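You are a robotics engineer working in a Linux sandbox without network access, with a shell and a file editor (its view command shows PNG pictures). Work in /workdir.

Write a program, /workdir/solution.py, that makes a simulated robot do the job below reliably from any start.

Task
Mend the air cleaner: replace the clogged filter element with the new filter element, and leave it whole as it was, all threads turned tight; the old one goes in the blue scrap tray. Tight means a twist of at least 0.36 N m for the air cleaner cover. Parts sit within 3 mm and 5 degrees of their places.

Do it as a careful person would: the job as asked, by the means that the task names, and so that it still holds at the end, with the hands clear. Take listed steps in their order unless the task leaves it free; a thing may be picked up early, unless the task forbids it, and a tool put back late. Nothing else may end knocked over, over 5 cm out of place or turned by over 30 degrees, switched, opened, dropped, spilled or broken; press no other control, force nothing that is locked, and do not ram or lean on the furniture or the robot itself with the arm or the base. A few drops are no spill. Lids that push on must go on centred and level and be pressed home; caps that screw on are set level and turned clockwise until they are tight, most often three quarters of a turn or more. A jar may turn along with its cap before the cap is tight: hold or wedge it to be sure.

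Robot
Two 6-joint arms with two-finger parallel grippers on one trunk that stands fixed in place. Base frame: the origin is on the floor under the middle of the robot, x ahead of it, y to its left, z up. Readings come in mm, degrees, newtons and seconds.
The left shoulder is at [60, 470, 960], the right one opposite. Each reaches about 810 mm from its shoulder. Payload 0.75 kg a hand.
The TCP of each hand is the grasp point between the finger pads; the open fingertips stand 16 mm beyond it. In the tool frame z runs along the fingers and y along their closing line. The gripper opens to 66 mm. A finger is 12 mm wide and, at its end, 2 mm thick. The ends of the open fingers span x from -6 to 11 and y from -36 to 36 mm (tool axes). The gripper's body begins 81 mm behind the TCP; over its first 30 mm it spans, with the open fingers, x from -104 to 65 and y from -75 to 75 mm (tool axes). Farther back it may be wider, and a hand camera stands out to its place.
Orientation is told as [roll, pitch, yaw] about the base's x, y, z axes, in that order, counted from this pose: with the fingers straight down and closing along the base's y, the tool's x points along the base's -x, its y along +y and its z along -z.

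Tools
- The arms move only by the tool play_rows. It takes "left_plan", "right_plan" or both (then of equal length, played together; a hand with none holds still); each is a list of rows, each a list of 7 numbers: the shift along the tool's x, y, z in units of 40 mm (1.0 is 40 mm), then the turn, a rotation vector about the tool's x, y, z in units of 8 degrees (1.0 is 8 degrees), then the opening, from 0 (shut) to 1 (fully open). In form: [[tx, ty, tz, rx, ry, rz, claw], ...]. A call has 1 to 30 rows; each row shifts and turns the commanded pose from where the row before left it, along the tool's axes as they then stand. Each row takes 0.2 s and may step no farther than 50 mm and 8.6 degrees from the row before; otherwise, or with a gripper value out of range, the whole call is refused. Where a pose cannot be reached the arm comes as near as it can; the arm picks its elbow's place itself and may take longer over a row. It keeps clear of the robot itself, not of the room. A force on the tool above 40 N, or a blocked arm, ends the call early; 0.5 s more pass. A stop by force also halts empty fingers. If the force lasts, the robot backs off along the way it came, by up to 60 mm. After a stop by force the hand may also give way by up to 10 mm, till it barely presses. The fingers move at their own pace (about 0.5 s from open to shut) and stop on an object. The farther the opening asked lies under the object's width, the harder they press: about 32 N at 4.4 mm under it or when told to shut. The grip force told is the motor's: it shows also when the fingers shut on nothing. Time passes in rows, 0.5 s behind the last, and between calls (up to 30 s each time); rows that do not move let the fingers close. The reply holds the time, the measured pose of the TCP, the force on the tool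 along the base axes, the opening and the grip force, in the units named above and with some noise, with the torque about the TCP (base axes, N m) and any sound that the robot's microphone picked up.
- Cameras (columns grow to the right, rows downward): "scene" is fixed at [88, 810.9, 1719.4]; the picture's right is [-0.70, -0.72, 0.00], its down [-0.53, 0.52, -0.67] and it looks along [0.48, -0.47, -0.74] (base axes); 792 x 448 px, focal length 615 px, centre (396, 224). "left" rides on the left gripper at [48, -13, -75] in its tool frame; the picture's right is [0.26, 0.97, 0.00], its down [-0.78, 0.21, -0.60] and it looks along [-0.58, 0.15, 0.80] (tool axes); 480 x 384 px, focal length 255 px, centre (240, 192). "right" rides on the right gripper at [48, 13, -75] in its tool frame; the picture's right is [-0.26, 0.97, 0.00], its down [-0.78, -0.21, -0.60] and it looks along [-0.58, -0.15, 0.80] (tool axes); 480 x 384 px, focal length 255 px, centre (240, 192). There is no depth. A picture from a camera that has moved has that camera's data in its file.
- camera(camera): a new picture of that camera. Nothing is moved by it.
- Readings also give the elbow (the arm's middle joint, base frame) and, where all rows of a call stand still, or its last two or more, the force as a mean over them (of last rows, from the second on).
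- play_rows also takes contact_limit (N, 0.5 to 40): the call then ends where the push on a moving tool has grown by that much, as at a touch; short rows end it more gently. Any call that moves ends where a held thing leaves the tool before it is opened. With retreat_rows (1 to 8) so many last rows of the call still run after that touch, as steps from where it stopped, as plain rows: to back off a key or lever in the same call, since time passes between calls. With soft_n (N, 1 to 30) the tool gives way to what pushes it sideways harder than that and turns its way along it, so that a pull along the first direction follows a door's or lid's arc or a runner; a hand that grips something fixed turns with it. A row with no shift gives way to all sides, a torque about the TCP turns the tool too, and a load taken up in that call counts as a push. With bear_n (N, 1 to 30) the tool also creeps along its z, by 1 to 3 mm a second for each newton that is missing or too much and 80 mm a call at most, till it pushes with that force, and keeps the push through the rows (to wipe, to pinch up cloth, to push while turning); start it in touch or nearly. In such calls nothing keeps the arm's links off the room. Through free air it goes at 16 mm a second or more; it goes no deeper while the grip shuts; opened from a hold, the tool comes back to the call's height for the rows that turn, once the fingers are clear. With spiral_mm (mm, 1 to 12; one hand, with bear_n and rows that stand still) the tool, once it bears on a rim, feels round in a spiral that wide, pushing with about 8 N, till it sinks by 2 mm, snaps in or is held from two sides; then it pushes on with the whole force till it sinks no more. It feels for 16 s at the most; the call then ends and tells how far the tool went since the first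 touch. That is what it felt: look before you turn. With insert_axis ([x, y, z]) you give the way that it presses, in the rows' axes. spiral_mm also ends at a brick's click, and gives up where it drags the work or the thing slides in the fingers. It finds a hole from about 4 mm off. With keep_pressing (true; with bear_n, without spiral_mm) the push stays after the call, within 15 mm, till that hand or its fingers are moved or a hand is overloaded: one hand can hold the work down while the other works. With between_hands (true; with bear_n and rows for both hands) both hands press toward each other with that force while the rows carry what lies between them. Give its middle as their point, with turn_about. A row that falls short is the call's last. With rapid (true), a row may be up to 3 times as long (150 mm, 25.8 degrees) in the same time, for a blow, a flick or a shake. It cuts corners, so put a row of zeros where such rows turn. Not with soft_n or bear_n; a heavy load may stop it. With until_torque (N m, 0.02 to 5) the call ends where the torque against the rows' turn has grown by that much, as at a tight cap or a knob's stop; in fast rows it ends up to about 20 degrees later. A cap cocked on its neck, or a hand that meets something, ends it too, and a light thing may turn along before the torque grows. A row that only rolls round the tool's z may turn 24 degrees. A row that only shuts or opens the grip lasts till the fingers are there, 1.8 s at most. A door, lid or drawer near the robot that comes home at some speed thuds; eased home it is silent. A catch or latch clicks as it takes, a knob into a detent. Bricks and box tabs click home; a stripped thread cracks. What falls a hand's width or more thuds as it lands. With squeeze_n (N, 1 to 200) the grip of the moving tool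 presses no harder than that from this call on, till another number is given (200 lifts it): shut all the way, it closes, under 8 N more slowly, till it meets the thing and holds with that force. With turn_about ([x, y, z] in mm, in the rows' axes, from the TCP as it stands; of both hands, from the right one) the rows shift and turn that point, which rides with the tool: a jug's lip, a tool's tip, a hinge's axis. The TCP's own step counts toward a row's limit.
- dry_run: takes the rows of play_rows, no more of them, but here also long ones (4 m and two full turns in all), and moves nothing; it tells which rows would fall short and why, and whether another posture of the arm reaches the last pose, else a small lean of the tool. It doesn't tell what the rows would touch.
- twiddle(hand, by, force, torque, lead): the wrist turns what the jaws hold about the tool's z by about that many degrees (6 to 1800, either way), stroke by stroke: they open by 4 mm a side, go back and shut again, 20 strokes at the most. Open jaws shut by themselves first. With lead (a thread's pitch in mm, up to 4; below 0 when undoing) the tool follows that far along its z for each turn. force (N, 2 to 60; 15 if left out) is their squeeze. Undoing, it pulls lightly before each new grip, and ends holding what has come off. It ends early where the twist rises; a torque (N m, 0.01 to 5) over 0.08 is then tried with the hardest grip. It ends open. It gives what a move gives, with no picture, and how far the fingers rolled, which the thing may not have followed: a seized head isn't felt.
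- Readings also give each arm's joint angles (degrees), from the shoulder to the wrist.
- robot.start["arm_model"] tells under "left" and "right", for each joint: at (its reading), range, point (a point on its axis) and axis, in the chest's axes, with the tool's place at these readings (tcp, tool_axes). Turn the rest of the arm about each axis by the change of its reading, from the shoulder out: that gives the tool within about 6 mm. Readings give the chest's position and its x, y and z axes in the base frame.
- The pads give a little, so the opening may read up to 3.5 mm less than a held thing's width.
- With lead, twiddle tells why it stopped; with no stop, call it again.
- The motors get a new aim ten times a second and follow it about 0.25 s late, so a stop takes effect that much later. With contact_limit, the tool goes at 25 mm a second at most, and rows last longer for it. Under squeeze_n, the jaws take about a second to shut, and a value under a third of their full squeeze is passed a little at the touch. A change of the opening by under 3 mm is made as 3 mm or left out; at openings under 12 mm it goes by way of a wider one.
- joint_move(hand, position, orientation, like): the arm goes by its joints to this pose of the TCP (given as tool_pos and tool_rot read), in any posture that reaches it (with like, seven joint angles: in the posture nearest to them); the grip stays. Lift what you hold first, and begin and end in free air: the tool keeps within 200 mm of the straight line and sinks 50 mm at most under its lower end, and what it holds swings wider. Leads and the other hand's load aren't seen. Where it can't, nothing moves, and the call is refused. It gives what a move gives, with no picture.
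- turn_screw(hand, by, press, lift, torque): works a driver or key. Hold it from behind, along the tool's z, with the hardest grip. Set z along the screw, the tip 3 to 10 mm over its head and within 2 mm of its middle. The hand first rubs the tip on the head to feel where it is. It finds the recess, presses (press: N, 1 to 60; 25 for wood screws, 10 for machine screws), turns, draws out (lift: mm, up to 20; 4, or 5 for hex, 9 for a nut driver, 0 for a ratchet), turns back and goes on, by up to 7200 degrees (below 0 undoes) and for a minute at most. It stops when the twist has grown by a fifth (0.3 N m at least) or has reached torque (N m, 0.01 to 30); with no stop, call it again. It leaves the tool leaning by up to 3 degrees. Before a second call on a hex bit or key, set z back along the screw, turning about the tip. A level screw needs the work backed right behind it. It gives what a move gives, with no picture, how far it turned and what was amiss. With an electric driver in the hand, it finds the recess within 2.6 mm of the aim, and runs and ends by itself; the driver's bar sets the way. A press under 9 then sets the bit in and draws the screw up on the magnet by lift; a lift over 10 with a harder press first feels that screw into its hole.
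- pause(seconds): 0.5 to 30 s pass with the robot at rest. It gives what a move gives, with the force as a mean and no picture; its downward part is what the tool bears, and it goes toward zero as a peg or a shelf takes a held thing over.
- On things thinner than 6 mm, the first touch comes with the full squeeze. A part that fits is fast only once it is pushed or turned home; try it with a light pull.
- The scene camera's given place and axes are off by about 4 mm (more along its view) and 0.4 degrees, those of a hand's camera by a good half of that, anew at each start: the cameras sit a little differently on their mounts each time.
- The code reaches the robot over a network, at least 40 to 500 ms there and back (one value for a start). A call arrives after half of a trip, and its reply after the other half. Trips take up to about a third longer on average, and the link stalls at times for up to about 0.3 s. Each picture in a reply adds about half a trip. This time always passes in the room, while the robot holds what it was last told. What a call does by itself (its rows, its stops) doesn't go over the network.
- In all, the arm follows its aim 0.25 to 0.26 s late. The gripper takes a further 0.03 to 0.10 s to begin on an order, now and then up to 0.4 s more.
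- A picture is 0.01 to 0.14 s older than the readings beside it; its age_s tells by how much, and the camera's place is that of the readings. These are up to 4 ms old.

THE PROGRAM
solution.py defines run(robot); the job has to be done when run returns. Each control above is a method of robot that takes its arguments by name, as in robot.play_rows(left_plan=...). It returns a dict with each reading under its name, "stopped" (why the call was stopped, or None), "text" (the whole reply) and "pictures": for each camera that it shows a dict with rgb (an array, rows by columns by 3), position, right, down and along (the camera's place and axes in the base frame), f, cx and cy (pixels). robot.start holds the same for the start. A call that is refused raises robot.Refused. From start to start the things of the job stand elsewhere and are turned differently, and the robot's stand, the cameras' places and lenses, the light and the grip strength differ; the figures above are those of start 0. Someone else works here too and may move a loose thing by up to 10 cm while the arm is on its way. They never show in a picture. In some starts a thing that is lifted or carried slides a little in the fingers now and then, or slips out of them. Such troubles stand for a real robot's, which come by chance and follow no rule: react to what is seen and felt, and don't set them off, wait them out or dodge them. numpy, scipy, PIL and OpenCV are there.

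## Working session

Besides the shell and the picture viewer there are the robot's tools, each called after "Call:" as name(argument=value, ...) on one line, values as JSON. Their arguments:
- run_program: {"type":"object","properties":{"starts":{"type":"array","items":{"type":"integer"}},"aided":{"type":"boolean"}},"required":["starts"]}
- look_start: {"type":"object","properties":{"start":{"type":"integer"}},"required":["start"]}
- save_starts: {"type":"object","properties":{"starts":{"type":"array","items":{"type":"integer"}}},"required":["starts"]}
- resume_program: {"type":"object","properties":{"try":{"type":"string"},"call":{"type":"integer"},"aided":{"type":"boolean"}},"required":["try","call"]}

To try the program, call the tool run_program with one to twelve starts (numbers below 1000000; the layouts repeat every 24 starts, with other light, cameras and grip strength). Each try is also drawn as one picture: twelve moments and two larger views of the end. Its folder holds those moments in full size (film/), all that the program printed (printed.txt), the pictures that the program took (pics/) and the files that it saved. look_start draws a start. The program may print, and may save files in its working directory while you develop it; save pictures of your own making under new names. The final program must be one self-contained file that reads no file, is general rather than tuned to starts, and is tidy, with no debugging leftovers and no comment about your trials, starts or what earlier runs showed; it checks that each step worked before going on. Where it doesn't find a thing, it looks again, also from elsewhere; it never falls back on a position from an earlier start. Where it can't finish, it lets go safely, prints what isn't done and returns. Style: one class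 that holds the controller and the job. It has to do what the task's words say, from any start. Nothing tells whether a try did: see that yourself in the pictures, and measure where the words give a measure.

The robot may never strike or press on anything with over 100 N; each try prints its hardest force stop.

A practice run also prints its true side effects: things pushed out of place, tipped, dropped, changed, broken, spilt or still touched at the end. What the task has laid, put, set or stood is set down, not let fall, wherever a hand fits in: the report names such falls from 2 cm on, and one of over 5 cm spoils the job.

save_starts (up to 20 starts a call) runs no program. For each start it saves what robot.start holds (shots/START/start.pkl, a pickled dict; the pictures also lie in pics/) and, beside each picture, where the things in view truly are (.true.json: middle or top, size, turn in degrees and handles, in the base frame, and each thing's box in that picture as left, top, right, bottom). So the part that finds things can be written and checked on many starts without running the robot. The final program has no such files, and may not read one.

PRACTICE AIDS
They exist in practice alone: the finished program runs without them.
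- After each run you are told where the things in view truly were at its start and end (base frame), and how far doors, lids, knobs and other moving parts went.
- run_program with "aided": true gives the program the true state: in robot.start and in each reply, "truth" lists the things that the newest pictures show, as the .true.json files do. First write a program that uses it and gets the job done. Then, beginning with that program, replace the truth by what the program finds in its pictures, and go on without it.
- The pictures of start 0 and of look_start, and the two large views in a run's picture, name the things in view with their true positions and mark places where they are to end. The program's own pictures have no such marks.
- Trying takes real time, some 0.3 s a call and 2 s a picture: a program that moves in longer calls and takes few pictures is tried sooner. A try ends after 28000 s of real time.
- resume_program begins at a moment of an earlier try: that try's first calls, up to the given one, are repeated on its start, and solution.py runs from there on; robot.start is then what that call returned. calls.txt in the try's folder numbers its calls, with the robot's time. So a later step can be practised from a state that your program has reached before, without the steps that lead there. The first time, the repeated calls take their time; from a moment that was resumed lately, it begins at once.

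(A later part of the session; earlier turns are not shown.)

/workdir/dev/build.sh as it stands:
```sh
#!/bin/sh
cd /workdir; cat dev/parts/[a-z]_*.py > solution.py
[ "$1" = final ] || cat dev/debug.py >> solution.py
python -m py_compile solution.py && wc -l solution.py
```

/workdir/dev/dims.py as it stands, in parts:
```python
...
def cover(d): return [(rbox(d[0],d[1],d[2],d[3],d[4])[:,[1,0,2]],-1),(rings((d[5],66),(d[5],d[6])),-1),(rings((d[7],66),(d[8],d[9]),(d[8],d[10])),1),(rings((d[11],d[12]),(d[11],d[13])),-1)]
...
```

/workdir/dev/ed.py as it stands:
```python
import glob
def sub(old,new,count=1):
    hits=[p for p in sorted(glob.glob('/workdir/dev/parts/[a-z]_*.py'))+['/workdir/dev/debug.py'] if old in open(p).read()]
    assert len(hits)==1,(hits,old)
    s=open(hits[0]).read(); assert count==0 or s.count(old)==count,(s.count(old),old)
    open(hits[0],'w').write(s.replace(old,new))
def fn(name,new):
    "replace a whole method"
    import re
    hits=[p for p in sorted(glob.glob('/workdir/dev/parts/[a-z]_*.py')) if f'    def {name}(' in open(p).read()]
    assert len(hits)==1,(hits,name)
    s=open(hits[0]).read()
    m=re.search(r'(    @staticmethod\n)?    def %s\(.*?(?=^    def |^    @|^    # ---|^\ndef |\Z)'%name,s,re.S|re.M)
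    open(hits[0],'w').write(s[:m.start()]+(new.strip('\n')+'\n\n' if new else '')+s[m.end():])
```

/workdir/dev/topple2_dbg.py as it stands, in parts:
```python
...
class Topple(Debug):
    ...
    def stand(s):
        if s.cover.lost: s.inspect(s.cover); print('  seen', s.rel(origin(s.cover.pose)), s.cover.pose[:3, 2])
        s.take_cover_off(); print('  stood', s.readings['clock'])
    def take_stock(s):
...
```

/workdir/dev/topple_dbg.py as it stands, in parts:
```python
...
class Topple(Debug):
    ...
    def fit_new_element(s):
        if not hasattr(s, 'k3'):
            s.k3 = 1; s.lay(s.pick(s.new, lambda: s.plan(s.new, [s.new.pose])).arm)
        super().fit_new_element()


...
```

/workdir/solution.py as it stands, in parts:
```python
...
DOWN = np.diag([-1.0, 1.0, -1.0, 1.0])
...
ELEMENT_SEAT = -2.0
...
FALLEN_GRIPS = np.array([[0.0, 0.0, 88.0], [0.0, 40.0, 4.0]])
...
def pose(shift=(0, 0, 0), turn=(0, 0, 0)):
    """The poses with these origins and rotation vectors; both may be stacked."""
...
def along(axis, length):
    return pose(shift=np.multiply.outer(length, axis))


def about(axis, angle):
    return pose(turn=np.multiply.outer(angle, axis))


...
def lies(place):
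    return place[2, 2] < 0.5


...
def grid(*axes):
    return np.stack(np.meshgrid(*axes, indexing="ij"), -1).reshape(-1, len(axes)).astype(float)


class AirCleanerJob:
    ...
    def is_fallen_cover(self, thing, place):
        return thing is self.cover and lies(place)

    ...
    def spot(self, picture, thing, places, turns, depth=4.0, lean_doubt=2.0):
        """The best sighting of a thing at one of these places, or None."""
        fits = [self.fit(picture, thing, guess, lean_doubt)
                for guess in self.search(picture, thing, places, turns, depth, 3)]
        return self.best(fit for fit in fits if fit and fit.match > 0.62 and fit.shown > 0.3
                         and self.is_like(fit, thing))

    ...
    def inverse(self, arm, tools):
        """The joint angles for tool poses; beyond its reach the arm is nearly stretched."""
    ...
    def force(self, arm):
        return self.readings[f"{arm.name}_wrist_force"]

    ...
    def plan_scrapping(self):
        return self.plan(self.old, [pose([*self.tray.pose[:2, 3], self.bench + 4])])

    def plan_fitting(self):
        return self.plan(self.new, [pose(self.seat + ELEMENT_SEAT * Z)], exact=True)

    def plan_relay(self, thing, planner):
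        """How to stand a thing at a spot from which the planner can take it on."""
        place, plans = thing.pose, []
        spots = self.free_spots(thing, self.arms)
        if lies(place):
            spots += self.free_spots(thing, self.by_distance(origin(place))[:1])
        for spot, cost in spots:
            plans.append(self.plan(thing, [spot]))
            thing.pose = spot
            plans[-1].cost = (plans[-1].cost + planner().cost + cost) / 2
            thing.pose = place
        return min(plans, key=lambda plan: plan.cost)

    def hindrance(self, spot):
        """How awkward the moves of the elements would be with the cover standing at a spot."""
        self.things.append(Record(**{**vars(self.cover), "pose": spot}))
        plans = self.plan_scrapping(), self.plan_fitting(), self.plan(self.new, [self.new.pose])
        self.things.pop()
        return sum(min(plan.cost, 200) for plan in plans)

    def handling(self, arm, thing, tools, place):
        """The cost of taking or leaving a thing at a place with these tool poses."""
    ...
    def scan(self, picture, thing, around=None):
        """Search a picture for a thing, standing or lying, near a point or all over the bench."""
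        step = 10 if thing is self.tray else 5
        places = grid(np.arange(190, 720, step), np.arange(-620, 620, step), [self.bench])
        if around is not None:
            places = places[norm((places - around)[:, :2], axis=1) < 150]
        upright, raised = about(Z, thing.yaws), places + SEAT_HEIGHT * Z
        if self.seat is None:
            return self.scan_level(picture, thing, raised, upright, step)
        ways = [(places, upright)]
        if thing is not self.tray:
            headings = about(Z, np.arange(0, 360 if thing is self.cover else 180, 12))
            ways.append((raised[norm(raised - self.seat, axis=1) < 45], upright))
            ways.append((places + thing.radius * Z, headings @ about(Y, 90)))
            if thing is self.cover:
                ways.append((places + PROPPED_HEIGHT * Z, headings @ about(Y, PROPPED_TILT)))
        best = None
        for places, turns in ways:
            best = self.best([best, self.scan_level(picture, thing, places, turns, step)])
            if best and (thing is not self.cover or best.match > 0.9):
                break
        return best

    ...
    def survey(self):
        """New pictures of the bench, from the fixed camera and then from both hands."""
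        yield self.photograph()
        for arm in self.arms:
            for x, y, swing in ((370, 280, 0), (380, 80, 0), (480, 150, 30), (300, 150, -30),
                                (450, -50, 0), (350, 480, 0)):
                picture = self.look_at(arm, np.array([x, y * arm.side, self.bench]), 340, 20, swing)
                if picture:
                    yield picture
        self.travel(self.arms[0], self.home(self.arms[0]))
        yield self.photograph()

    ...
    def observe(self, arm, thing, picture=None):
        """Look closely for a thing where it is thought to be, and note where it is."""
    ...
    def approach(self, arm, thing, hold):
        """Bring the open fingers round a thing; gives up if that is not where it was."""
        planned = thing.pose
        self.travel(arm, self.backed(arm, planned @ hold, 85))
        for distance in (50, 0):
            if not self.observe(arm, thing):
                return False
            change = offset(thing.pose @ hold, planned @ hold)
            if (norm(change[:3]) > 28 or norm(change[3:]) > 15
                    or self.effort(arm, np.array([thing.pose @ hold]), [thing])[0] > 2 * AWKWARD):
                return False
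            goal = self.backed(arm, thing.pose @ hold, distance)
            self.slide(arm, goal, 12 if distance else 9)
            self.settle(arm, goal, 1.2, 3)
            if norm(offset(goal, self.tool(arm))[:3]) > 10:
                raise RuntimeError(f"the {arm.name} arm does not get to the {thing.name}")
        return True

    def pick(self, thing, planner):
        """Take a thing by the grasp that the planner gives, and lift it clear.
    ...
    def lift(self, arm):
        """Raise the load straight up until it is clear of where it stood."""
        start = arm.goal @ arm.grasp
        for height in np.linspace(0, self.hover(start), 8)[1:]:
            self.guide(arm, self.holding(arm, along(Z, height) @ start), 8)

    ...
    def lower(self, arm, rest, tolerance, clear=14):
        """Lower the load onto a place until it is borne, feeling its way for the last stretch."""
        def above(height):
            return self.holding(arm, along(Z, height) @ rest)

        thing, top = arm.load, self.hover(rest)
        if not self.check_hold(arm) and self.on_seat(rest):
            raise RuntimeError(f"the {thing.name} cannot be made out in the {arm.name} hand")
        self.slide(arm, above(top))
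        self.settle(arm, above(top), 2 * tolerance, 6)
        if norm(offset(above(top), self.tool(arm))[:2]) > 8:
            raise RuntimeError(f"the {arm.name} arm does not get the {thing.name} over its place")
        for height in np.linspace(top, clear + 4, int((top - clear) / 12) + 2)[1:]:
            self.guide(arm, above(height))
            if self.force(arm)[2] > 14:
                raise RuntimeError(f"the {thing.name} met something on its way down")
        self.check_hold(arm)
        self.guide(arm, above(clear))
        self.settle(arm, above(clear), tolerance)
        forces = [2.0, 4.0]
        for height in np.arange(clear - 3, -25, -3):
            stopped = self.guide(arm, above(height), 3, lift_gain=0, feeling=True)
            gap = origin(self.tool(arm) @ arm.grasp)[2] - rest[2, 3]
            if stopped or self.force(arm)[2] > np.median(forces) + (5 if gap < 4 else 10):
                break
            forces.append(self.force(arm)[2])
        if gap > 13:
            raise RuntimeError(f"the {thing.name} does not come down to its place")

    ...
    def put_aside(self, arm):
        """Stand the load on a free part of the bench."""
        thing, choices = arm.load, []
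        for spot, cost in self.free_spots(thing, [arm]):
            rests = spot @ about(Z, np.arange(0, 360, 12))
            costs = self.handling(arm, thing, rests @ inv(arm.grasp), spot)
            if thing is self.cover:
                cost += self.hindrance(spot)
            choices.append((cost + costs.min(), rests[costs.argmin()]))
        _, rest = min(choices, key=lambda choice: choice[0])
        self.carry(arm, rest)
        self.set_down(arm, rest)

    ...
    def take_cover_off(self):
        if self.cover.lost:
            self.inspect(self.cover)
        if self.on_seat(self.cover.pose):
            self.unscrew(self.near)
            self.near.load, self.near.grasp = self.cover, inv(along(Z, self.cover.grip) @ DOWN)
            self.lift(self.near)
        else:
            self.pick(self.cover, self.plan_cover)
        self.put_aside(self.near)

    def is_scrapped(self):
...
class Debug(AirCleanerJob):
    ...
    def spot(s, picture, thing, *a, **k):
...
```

Call:
run_program(starts=[3,10,12,13])

```text
start 3: the program ran to its end; ended at 1055 s after 679 calls; force stops 0; side effects: none; picture: runs/028_start3/film.png
truly, at the start (base frame, mm): new filter element middle [384.0, 112.0, 771.0], turned 146.0 degrees; air cleaner cover middle [420.0, 40.0, 900.0], turned -90.0 degrees; intake scrap top [389.0, 274.0, 744.0], turned -60.0 degrees; blue scrap tray middle [389.0, 274.0, 755.0], turned -60.0 degrees
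truly, at the end (base frame, mm): new filter element middle [384.0, 112.0, 771.0], turned 146.0 degrees; air cleaner cover middle [411.0, 506.0, 784.0], turned -178.0 degrees; clogged filter element middle [420.0, 40.0, 883.0], turned -90.0 degrees; intake scrap top [389.0, 274.0, 744.0], turned -60.0 degrees
laid 272.4
  seen [155.2 427.5 -79.8] [-0.3 -1.  -0. ]
Setback: the cover could not be gripped.
  seen [150.7 428.7 -77.5] [-0.3 -1.  -0. ]
Setback: the cover could not be gripped.
  seen [150.1 428.9 -77. ] [-0.3 -1.  -0. ]
Setback: the cover could not be gripped.
  seen [149.9 428.9 -76.2] [-0.3 -1.  -0. ]
Setback: the cover could not be gripped.
  seen [ -72.8  466.3 -118.7] [0. 0. 1.]
  stood 728.2
laid 774.8
  seen [ 43.6 459.6 -41.8] [-0.2  0.6 -0.8]
Setback: the cover could not be gripped.
  seen [ 44.4 459.5 -41.3] [-0.3  0.6 -0.8]
Setback: the cover could not be gripped.
  seen [ 44.2 459.7 -41.3] [-0.3  0.6 -0.8]
  stood 1052.2
Done: the new element is in, the cover tight, the old element in the tray.

start 10: the program ran to its end; ended at 818 s after 429 calls; force stops 0; side effects: none; picture: runs/028_start10/film.png
truly, at the start (base frame, mm): new filter element middle [373.0, -243.0, 771.0], turned 169.0 degrees; air cleaner cover middle [370.0, -10.0, 900.0], turned -90.0 degrees; intake scrap top [375.0, 172.0, 744.0], turned -85.0 degrees; blue scrap tray middle [375.0, 172.0, 755.0], turned -85.0 degrees
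truly, at the end (base frame, mm): new filter element middle [377.0, -166.0, 771.0], turned 170.0 degrees; air cleaner cover middle [430.0, -232.0, 781.0], turned 58.0 degrees; clogged filter element middle [370.0, -10.0, 883.0], turned -90.0 degrees; intake scrap top [375.0, 172.0, 744.0], turned -85.0 degrees
laid 299.2
  seen [ -41.7 -398.1  -70.7] [-0.1  1.  -0. ]
  stood 472.3
laid 533.5
  seen [-160.8 -451.1  -72. ] [ 0.4 -0.9 -0. ]
Setback: the cover slipped out of the right hand.
  seen [  96.2 -249.2  -72. ] [-0.8  0.5  0. ]
Setback: no hand can get at the cover.
  seen [  95.8 -249.1  -71.9] [-0.8  0.5  0. ]
Setback: no hand can get at the cover.
  seen [  95.8 -249.3  -71.6] [-0.8  0.5  0. ]
Setback: no hand can get at the cover.
  seen [  96.  -249.2  -71.6] [-0.8  0.5  0. ]
Setback: no hand can get at the cover.
  seen [  95.7 -249.5  -71. ] [-0.8  0.5 -0. ]
Setback: no hand can get at the cover.
  seen [  95.5 -249.4  -71.7] [-0.8  0.5  0. ]
Setback: no hand can get at the cover.
  seen [  95.4 -249.3  -71.4] [-0.8  0.5  0. ]
Setback: no hand can get at the cover.
  seen [  95.6 -249.3  -71.4] [-0.8  0.5  0. ]
Setback: no hand can get at the cover.
  seen [  95.4 -249.4  -71.3] [-0.8  0.5  0. ]
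Setback: no hand can get at the cover.
Not done: stand

start 12: the program ran to its end; ended at 552 s after 395 calls; force stops 1, the hardest at 40 N; side effects: intake cover is still touched; picture: runs/028_start12/film.png
truly, at the start (base frame, mm): new filter element middle [320.0, -164.0, 771.0], turned -167.0 degrees; air cleaner cover middle [370.0, 40.0, 900.0], turned -90.0 degrees; intake scrap top [457.0, 166.0, 744.0], turned -115.0 degrees; blue scrap tray middle [457.0, 166.0, 755.0], turned -115.0 degrees
truly, at the end (base frame, mm): new filter element middle [320.0, -164.0, 771.0], turned -167.0 degrees; air cleaner cover middle [293.0, 503.0, 1068.0], turned -40.0 degrees; clogged filter element middle [370.0, 40.0, 883.0], turned -90.0 degrees
laid 253.8
  seen [  8.1 471.9 -39.7] [-0.3  0.5 -0.8]
Setback: the cover slipped out of the left hand.
  seen [-117.4  359.   -52.4] [-0.6  0.1 -0.8]
Setback: the cover met something on its way down.
Setback: the left arm was stopped: stopped in row 4 (left hand): the arm was blocked; the commanded pose is now the measured one.
Setback: the left arm was stopped: stopped in row 14 (left hand): the arm was blocked (forearm on something outside); the commanded pose is now the measured one.
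Setback: the left arm was stopped: left hand out of reach, approached as far as the arm can: row 8 (row 8: the arm would meet the robot's body; short by 7.0 mm and 7.0 degrees).
Setback: the left arm was stopped: left hand out of reach, approached as far as the arm can: row 1 (row 1: the arm would meet the robot's body; short by 5.0 mm and 1.0 degrees).
Setback: the left arm was stopped: stopped in row 30 (left hand): the arm was blocked (forearm on something outside); the commanded pose is now the measured one.
Setback: the left arm was stopped: left hand out of reach, approached as far as the arm can: row 6 (row 6: the arm would meet the robot's body; short by 3.0 mm and 3.0 degrees).
Setback: the left arm was stopped: left hand out of reach, approached as far as the arm can: row 1 (row 1: the arm would meet the robot's body; short by 5.0 mm and 2.0 degrees).
Setback: the left arm was stopped: stopped in row 17 (left hand): the force on the tool passed its limit at 40 N (the readings are from after the stop); the commanded pose is now the measured one.
Not done: stand, lay

start 13: the program ran to its end; ended at 957 s after 269 calls; force stops 0; side effects: none; picture: runs/028_start13/film.png
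truly, at the start (base frame, mm): new filter element middle [393.0, -170.0, 771.0], turned -32.0 degrees; air cleaner cover middle [370.0, 140.0, 900.0], turned -90.0 degrees; intake scrap top [330.0, 339.0, 744.0], turned -98.0 degrees; blue scrap tray middle [330.0, 339.0, 755.0], turned -98.0 degrees
truly, at the end (base frame, mm): new filter element middle [393.0, -170.0, 771.0], turned -32.0 degrees; air cleaner cover middle [375.0, 725.0, 778.0], turned 1.0 degrees; clogged filter element middle [370.0, 140.0, 883.0], turned -90.0 degrees; intake scrap top [330.0, 339.0, 744.0], turned -98.0 degrees; blue scrap tray middle [330.0, 339.0, 755.0], turned -98.0 degrees; air cleaner leaflet middle [648.0, 448.0, 873.0], turned -106.0 degrees
Setback: the cover slipped out of the left hand.
Setback: the cover is nowhere to be seen.
Setback: the cover is nowhere to be seen.
Setback: the cover is nowhere to be seen.
any surveys')
                      ^^^^^^^^^^^^^^^^^^^^^^^^^^^^^^^^^^
KeyError: 'too many surveys'
```

```bash
cd /workdir/runs; f() { sed -E 's/err \[[^]]*\] trim \[[^]]*\]//; s/ Tz [-0-9.]*//; s/ sd \[.*//; s/ top \[[^]]*\]//; s/ +/ /g' | cut -c1-150; }; echo "== 13"; grep -B3 -m1 "^STEP" 028_start13/out.txt | grep -E "^ +[0-9]+ l" | f; echo "== 12"; awk '/LAID/{f=1} f' 028_start12/out.txt | grep -E "^(PLAN|HOLD|TOUCH|STEP)|shut|thud|stopped|lower" | head -14 | f; echo "== 3"; awk '/LAID/{f=1} f' 028_start3/out.txt | grep -E "^(PLAN|HOLD|TOUCH|STEP|SEE)|shut|thud" | head -12 | f;  awk '/LAID/{f++} f>1' 028_start3/out.txt | grep -E "^(PLAN|HOLD|TOUCH|STEP|SEE)|shut|thud" | sed -n '4,16p' | f
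```

```text
== 13
 165 l lower/lower/set_down/lay t241 [ -6.5 416.3 14.1] j7 -166 F [1.1, 2.6, 2.9] w 11.2 22.9
 166 l lower/lower/set_down/lay t242 [ -6. 415.8 5.8] j7 -165 F [-0.2, 0.7, 2.1] w 11.2 23.2
 167 l lower/lower/set_down/lay t244 [ -6.9 414.6 -1.4] j7 -163 F [-0.1, -0.4, 0.2] w 0.0 17.3 stopped in row 2 (left hand): the held thing left the t
== 12
STEP LAID cover [-0.4 0.7 0.6]
PLAN relay left cost 60 grasp [-0. 40. 4.] [ 0.7 -0. 0.7] to [-12.3 424.6 -72. ] [-0.8 0.6 0. ]
 200 l shut/pick/take_cover_off/stand t280 [-20.6 445.1 -45.7] j7 50 F [-1.6, -0.9, 4.2] w 3.4 31.9
HOLD False [-0. 40. 4.] change [ 0. 0. 0. 0. -0. 0.]
 210 l slide/lower/lower/set_down t289 [-40.4 393.7 -16. ] j7 12 F [-5.6, 2.0, 1.7] w 2.8 32.2
 211 l slide/lower/lower/set_down t290 [-39.6 393.5 -22.3] j7 12 F [-6.6, 1.5, 1.9] w 2.8 32.4
 212 l lower/lower/set_down/pick t291 [-38.3 394. -29.9] j7 12 F [-6.2, 0.8, 1.8] w 2.8 32.0
 213 l lower/lower/set_down/pick t292 [-37.4 393.9 -37.3] j7 12 F [-2.8, 0.6, 1.6] w 2.8 31.7
 214 l lower/lower/set_down/pick t293 [-36.8 394.1 -45.9] j7 11 F [0.8, -0.9, 2.1] w 2.8 31.5
 215 l lower/lower/set_down/pick t294 [-38.9 394.8 -54.7] j7 11 F [-1.2, -0.2, 3.0] w 2.8 31.5
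HOLD False [-0. 40. 4.] change [ 0. 0. 0. 0. -0. 0.]
 217 l lower/lower/set_down/pick t295 [-39.5 395.5 -58.4] j7 11 F [-2.8, 0.3, 2.7] w 2.8 31.1
 218 l lower/lower/set_down/pick t296 [-38.9 395.2 -60. ] j7 11 F [-3.2, 1.1, 3.2] w 2.8 32.0
 219 l lower/lower/set_down/pick t297 [-37.8 394.7 -62.5] j7 11 F [0.4, -0.1, 2.1] w 2.8 31.9
== 3
STEP LAID cover [-0. -0.8 0.5]
SEE 207 cover none
SEE 207 cover none
SEE 207 cover [155.2 427.5 -79.8] tilt [-16.6 -54.8] yaw 3 m 0.99 s 0.99
PLAN relay left cost 14 grasp [-0. 0. 88.] [ 0.9 0. -0.4] to [ -73. 465.5 -113. ] [0. 0. 1.]
SEE 209 cover [147.3 426.3 -72.5] tilt [-17. -54.6] yaw 14 m 0.65 s 0.36
SEE 209 cover none
SEE 209 cover none
SEE 209 cover none
SEE 215 cover none
SEE 215 cover none
SEE 215 cover none
SEE 489 cover none
SEE 489 cover none
SEE 489 cover [ 43.6 459.6 -41.8] tilt [-12.2 32.6] yaw -89 m 1.00 s 0.90
PLAN relay left cost 60 grasp [-0. 40. 4.] [ 0.7 -0. 0.7] to [-42.9 452.1 -72. ] [-0.9 0.4 0. ]
SEE 491 cover none
SEE 491 cover none
SEE 491 cover none
SEE 491 cover none
SEE 493 cover [ 44.5 459.4 -41.1] tilt [-14.9 32.4] yaw -91 m 1.00 s 1.00
PLAN relay left cost 60 grasp [-0. 40. 4.] [ 0.7 -0. 0.7] to [-42.9 452.1 -72. ] [-0.9 0.4 0. ]
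SEE 495 cover none
SEE 495 cover none
SEE 495 cover none
```

```bash
cd /workdir/dev; cat > e6.py <<'E'
from ed import *
fn("plan",'''
    @staticmethod
    def restings(thing, spot, upright):
        """The poses in which a thing may be left at a spot, and their costs.

        What was found lying may be left so little tilted that it rocks upright, or still lying.
        """
        tilts = np.array([0, 12, 24, 90] if lies(thing.pose) and not upright else [0])
        middle, angles = thing.height / 2, np.radians(tilts)
        tilted = (along(Z, thing.radius * np.sin(angles) + middle * np.cos(angles))
                  @ about(Y, tilts) @ along(Z, -middle))
        rests = (spot @ about(Z, np.arange(0, 360, 12))[:, None] @ tilted).reshape(-1, 4, 4)
        return rests, 100 * (1 - rests[:, 2, 2])

    def plan(self, thing, spot, exact=False):
        """The best arm and grasp for taking a thing and leaving it at a spot."""
        fallen = self.is_fallen_cover(thing, thing.pose)
        leans = np.r_[0:91 if lies(thing.pose) else 71:7.5, np.r_[135:226:15] if fallen else []]
        leans, flips = grid(leans, [0, 180, -180]).T
        grips = FALLEN_GRIPS[1 * (leans > 90)] if fallen else thing.grip * Z
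        grasps = pose(grips) @ about(-Y, leans) @ DOWN @ about(Z, flips)
        sides = about(Z, np.arange(0, 360, 180 if thing is self.cover and not fallen else 12))
        if lies(thing.pose) and not fallen:
            sides = np.r_[sides, along(Z, thing.height) @ about(X, 180) @ sides]
        rests, unrest = self.restings(thing, spot, exact)
        # Beyond a moderate lean the camera must be on top to see how the thing sits in the hand.
        handicap = (leans / 12 + 1.5 * (flips != 0)
                    + 100 * exact * (leans > np.where(flips, 46, 31)))
        plans = []
        for arm in self.arms:
            taking, leaving = (
                self.handling(arm, thing, tools, place)
                + 1000 * (self.inverse(arm, tools)[..., 5] * flips < 0)
                for tools, place in ((thing.pose @ sides[:, None] @ grasps, thing.pose),
                                     (rests[:, None] @ grasps, spot)))
            leaving += unrest[:, None]
            cost = taking.min(0) + leaving.min(0) + handicap
            best = cost.argmin()
            plans.append(Record(arm=arm, cost=cost[best], rest=rests[leaving[:, best].argmin()],
                                hold=sides[taking[:, best].argmin()] @ grasps[best],
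                                grasp=inv(grasps[best])))
        return min(plans, key=lambda plan: plan.cost)
''')
sub("self.plan(self.old, [pose([*self.tray.pose[:2, 3], self.bench + 4])])","self.plan(self.old, pose([*self.tray.pose[:2, 3], self.bench + 4]))")
sub("self.plan(self.new, [pose(self.seat + ELEMENT_SEAT * Z)], exact=True)","self.plan(self.new, pose(self.seat + ELEMENT_SEAT * Z), exact=True)")
sub("self.plan(thing, [spot])","self.plan(thing, spot)")
sub("self.plan(self.new, [self.new.pose])","self.plan(self.new, self.new.pose)")
sub("""            rests = spot @ about(Z, np.arange(0, 360, 12))
            costs = self.handling(arm, thing, rests @ inv(arm.grasp), spot)
""","""            rests, costs = self.restings(thing, spot, False)
            costs += self.handling(arm, thing, rests @ inv(arm.grasp), spot)
""")
sub("""        \"\"\"Stand the load on a free part of the bench.\"\"\"""","""        \"\"\"Set the load down on a free part of the bench.\"\"\"""")
sub("np.arange(-620, 620, step)","np.arange(-780, 780, step)")
sub("(450, -50, 0), (350, 480, 0)):","(450, -50, 0), (350, 480, 0), (380, 680, 0)):")
sub("""            if not self.observe(arm, thing):
                return False
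""","""            # From close by a fallen cover may be out of view; it has just been inspected.
            if not self.observe(arm, thing) and not self.is_fallen_cover(thing, planned):
                return False
""")
sub("""            if self.force(arm)[2] > 14:
                raise""","""            if self.force(arm)[2] > 14:
                if lies(rest):
                    return
                raise""")
sub("        if gap > 13:","        if gap > 13 and not lies(rest):")
sub("""            self.lift(self.near)
        else:
            self.pick(self.cover, self.plan_cover)
        self.put_aside(self.near)
""","""            self.lift(self.near)
            self.put_aside(self.near)
        elif self.hindrance(self.cover.pose) > 200:
            self.put_aside(self.pick(self.cover, self.plan_cover).arm)
""")
E
PYTHONPATH=. python e6.py; sed -i "s/        s.take_cover_off(); print/        s.put_aside(s.pick(s.cover, s.plan_cover).arm); print/" topple2_dbg.py; sed -i 's/s.plan(s.new, \[s.new.pose\])/s.plan(s.new, s.new.pose)/' topple_dbg.py; ./build.sh; cat topple2_dbg.py >> ../solution.py
```

```text
1392 solution.py
```

Call:
run_program(starts=[3,12,16,17])

```text
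start 3: the program ran to its end; ended at 1897 s after 1603 calls; force stops 0; side effects: none; picture: runs/029_start3/film.png
truly, at the start (base frame, mm): new filter element middle [384.0, 112.0, 771.0], turned 146.0 degrees; air cleaner cover middle [420.0, 40.0, 900.0], turned -90.0 degrees; intake scrap top [389.0, 274.0, 744.0], turned -60.0 degrees; blue scrap tray middle [389.0, 274.0, 755.0], turned -60.0 degrees
truly, at the end (base frame, mm): new filter element middle [384.0, 112.0, 771.0], turned 146.0 degrees; air cleaner cover middle [361.0, 466.0, 781.0], turned 22.0 degrees; intake scrap top [389.0, 274.0, 744.0], turned -60.0 degrees
laid 250.3
  seen [139.3 339.1 -41.8] [-0.6 -0.3 -0.8]
  stood 439.5
laid 484.1
  seen [-60.7 446.9 -73. ] [ 0.3 -0.9  0. ]
Setback: the cover could not be gripped.
Setback: the cover could not be gripped.
Setback: the cover could not be gripped.
Setback: the cover could not be gripped.
Setback: the cover could not be gripped.
Setback: the cover could not be gripped.
Setback: the cover could not be gripped.
Setback: the cover could not be gripped.
Setback: the cover could not be gripped.
Setback: the cover could not be gripped.
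Not done: stand

start 12: the program ran to its end; ended at 677 s after 493 calls; force stops 0; side effects: none; picture: runs/029_start12/film.png
truly, at the start (base frame, mm): new filter element middle [320.0, -164.0, 771.0], turned -167.0 degrees; air cleaner cover middle [370.0, 40.0, 900.0], turned -90.0 degrees; intake scrap top [457.0, 166.0, 744.0], turned -115.0 degrees; blue scrap tray middle [457.0, 166.0, 755.0], turned -115.0 degrees
truly, at the end (base frame, mm): new filter element middle [320.0, -164.0, 771.0], turned -167.0 degrees; air cleaner cover middle [329.0, 323.0, 784.0], turned -24.0 degrees; clogged filter element middle [370.0, 40.0, 883.0], turned -90.0 degrees
laid 261.5
  seen [ 44.3 477.9 -74.8] [-0.4 -0.9 -0. ]
  stood 378.0
laid 442.3
  seen [ 75.9 582.5 -38.2] [-0.6 -0.2 -0.8]
  stood 674.0
Done: the new element is in, the cover tight, the old element in the tray.

start 16: the program ran to its end; ended at 1996 s after 1511 calls; force stops 0; side effects: none; picture: runs/029_start16/film.png
truly, at the start (base frame, mm): new filter element middle [429.0, -142.0, 771.0], turned -25.0 degrees; air cleaner cover middle [370.0, -10.0, 900.0], turned -90.0 degrees; intake scrap top [403.0, 185.0, 744.0], turned -116.0 degrees; blue scrap tray middle [403.0, 185.0, 755.0], turned -116.0 degrees
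truly, at the end (base frame, mm): new filter element middle [429.0, -142.0, 771.0], turned -25.0 degrees; air cleaner cover middle [320.0, -285.0, 781.0], turned 144.0 degrees; clogged filter element middle [370.0, -10.0, 883.0], turned -90.0 degrees; intake scrap top [403.0, 185.0, 744.0], turned -116.0 degrees
laid 259.4
  seen [ -62.  -291.1  -71. ] [ 0.6  0.8 -0. ]
Setback: the cover could not be gripped.
Setback: the cover could not be gripped.
Setback: the cover could not be gripped.
Setback: the cover could not be gripped.
Setback: the cover could not be gripped.
Setback: the cover could not be gripped.
Setback: the cover could not be gripped.
Setback: the cover could not be gripped.
Setback: the cover could not be gripped.
Setback: the cover could not be gripped.
Not done: stand, lay

start 17: the program ran to its end; ended at 522 s after 420 calls; force stops 0; side effects: none; picture: runs/029_start17/film.png
truly, at the start (base frame, mm): new filter element middle [446.0, -31.0, 771.0], turned -149.0 degrees; air cleaner cover middle [420.0, 90.0, 900.0], turned -90.0 degrees; intake scrap top [393.0, 302.0, 744.0], turned -94.0 degrees; blue scrap tray middle [393.0, 302.0, 755.0], turned -94.0 degrees
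truly, at the end (base frame, mm): new filter element middle [446.0, -31.0, 771.0], turned -149.0 degrees; air cleaner cover middle [341.0, 522.0, 784.0], turned 13.0 degrees; clogged filter element middle [420.0, 90.0, 883.0], turned -90.0 degrees; blue scrap tray middle [393.0, 302.0, 755.0], turned -94.0 degrees
laid 247.7
  seen [  2.2 412.6 -75.1] [ 1.  -0.3 -0. ]
  stood 353.7
laid 403.1
  seen [ 39.7 420.8 -74.6] [-0.5  0.9  0. ]
  stood 519.7
Done: the new element is in, the cover tight, the old element in the tray.
```

```bash
cd /workdir/runs; f() { sed -E 's/ trim \[[^]]*\]//; s/ Tz [-0-9.]*//; s/ sd \[.*//; s/ top \[[^]]*\]//; s/ +/ /g' | cut -c1-150; }; echo "== 16"; awk '/LAID/{f=1} f' 029_start16/out.txt | grep -E "^(PLAN|HOLD|TOUCH|STEP|SEE)|shut|thud|travel" | uniq | sed -n '3,16p' | f; echo "== 3"; awk '/LAID/{f++} f>1' 029_start3/out.txt | grep -E "^(PLAN|HOLD|TOUCH|STEP|SEE)|shut|thud|travel" | uniq | sed -n '3,16p' | f
```

```text
== 16
SEE 173 cover none
 174 r travel/look_at/inspect/stand t268 [ -79. -531.1 250.1] err [-1.2 -1.3 -6.8 1.5 0.7 0.1] j7 -1 F [-1.6, 1.2, -5.2] w 66.1 0.0
 175 l travel/look_at/inspect/stand t274 [ -77.4 -149.1 35. ] err [-1.5 0.3 -0. 0.4 -0.1 -0.2] j7 -0 F [-4.9, 12.1, 1.6] w 66.1 0.0
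SEE 176 cover none
SEE 176 cover [ -62. -291.1 -71. ] tilt [35.5 44.9] yaw -59 m 1.00 s 0.96
PLAN relay right cost 10 grasp [ 0. 0. 88.] [ 1. 0. -0.1] to [ -5. -429.8 -113. ] [0. 0. 1.]
 177 l travel/approach/pick/stand t284 [-76.1 551.4 250. ] err [ 1.7 1.2 -6.9 -1.3 -0. 0.1] j7 1 F [5.8, 1.9, 3.0] w 66.1 0.0
 178 r travel/approach/pick/stand t288 [ -22.3 -197.7 9.2] err [-4.8 -0.4 1.9 0.4 0.2 0.2] j7 8 F [-4.8, -5.2, 0.4] w 66.1 0.0
SEE 179 cover [ -62.1 -293.6 -69.8] tilt [33.1 46.6] yaw -75 m 1.00 s 0.44
SEE 185 cover [ -61.2 -293.1 -71.3] tilt [32.2 47.4] yaw -36 m 1.00 s 0.51
 192 r shut/pick/stand t303 [ -12. -222.2 -73.9] err [-0.3 -1.8 -2.4 -0.3 -0.1 -0.2] j7 11 F [1.7, 1.1, 2.4] w 0.0 22.9
PLAN relay right cost 9 grasp [ 0. 0. 88.] [ 1. 0. -0.1] to [ -5. -429.8 -113. ] [0. 0. 1.]
 200 r travel/approach/pick/stand t316 [ -17.7 -206. 14.3] err [-6.3 0.9 1.9 0.5 -0.2 -0.1] j7 -8 F [-2.9, -2.8, 1.7] w 66.1 0.0
SEE 201 cover [ -61.1 -293.2 -72.6] tilt [32.5 47.2] yaw -38 m 1.00 s 0.45
== 3
SEE 380 cover none
SEE 380 cover [-60.7 446.9 -73. ] tilt [ 19.2 -54. ] yaw -18 m 0.97 s 0.51
PLAN relay left cost 8 grasp [ 0. 0. 88.] [ 0.9 0. -0.5] to [ -73. 465.5 -113. ] [0. 0. 1.]
 381 l travel/approach/pick/stand t494 [ -7.7 328.3 3.6] err [-2.1 -1.8 0.5 -0.6 0.1 0.8] j7 44 F [-7.9, 3.2, 1.7] w 65.7 0.0
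SEE 382 cover [-59.2 445.6 -71.5] tilt [ 20.2 -53.5] yaw 37 m 1.00 s 0.59
SEE 387 cover [-59.2 444.9 -70.7] tilt [ 20.5 -53.4] yaw 40 m 1.00 s 0.60
 394 l shut/pick/stand t506 [-28.3 363.4 -75.4] err [-0.6 0.5 0.7 -0.2 -0.2 0.2] j7 30 F [0.3, -0.7, 2.2] w 0.0 20.1
PLAN relay left cost 10 grasp [ 0. 0. 88.] [ 0.9 0. -0.5] to [ -73. 465.5 -113. ] [0. 0. 1.]
 402 l travel/approach/pick/stand t518 [-10.7 318.1 -6.1] err [-1.7 -1.7 -0.7 -0.2 0.1 0.2] j7 33 F [-5.1, 2.7, -0.7] w 65.7 0.0
SEE 403 cover [-59. 444.7 -70.7] tilt [ 20.6 -53.3] yaw 40 m 1.00 s 0.59
SEE 408 cover [-59.6 444.6 -70.3] tilt [ 21. -53.2] yaw 81 m 1.00 s 0.60
 415 l shut/pick/stand t530 [-27.4 362.9 -76.6] err [-0.1 -0. -0.4 -0.2 0.2 0.1] j7 39 F [-4.4, 2.0, 2.8] w 0.0 19.6
PLAN relay left cost 10 grasp [ 0. 0. 88.] [ 0.9 0. -0.5] to [ -73. 465.5 -113. ] [0. 0. 1.]
 422 l travel/approach/pick/stand t542 [ 0.4 322.2 -5.3] err [-1.2 -1.3 1.5 -0.4 -0.2 0.5] j7 40 F [-8.3, 3.8, 0.8] w 65.9 0.2
```

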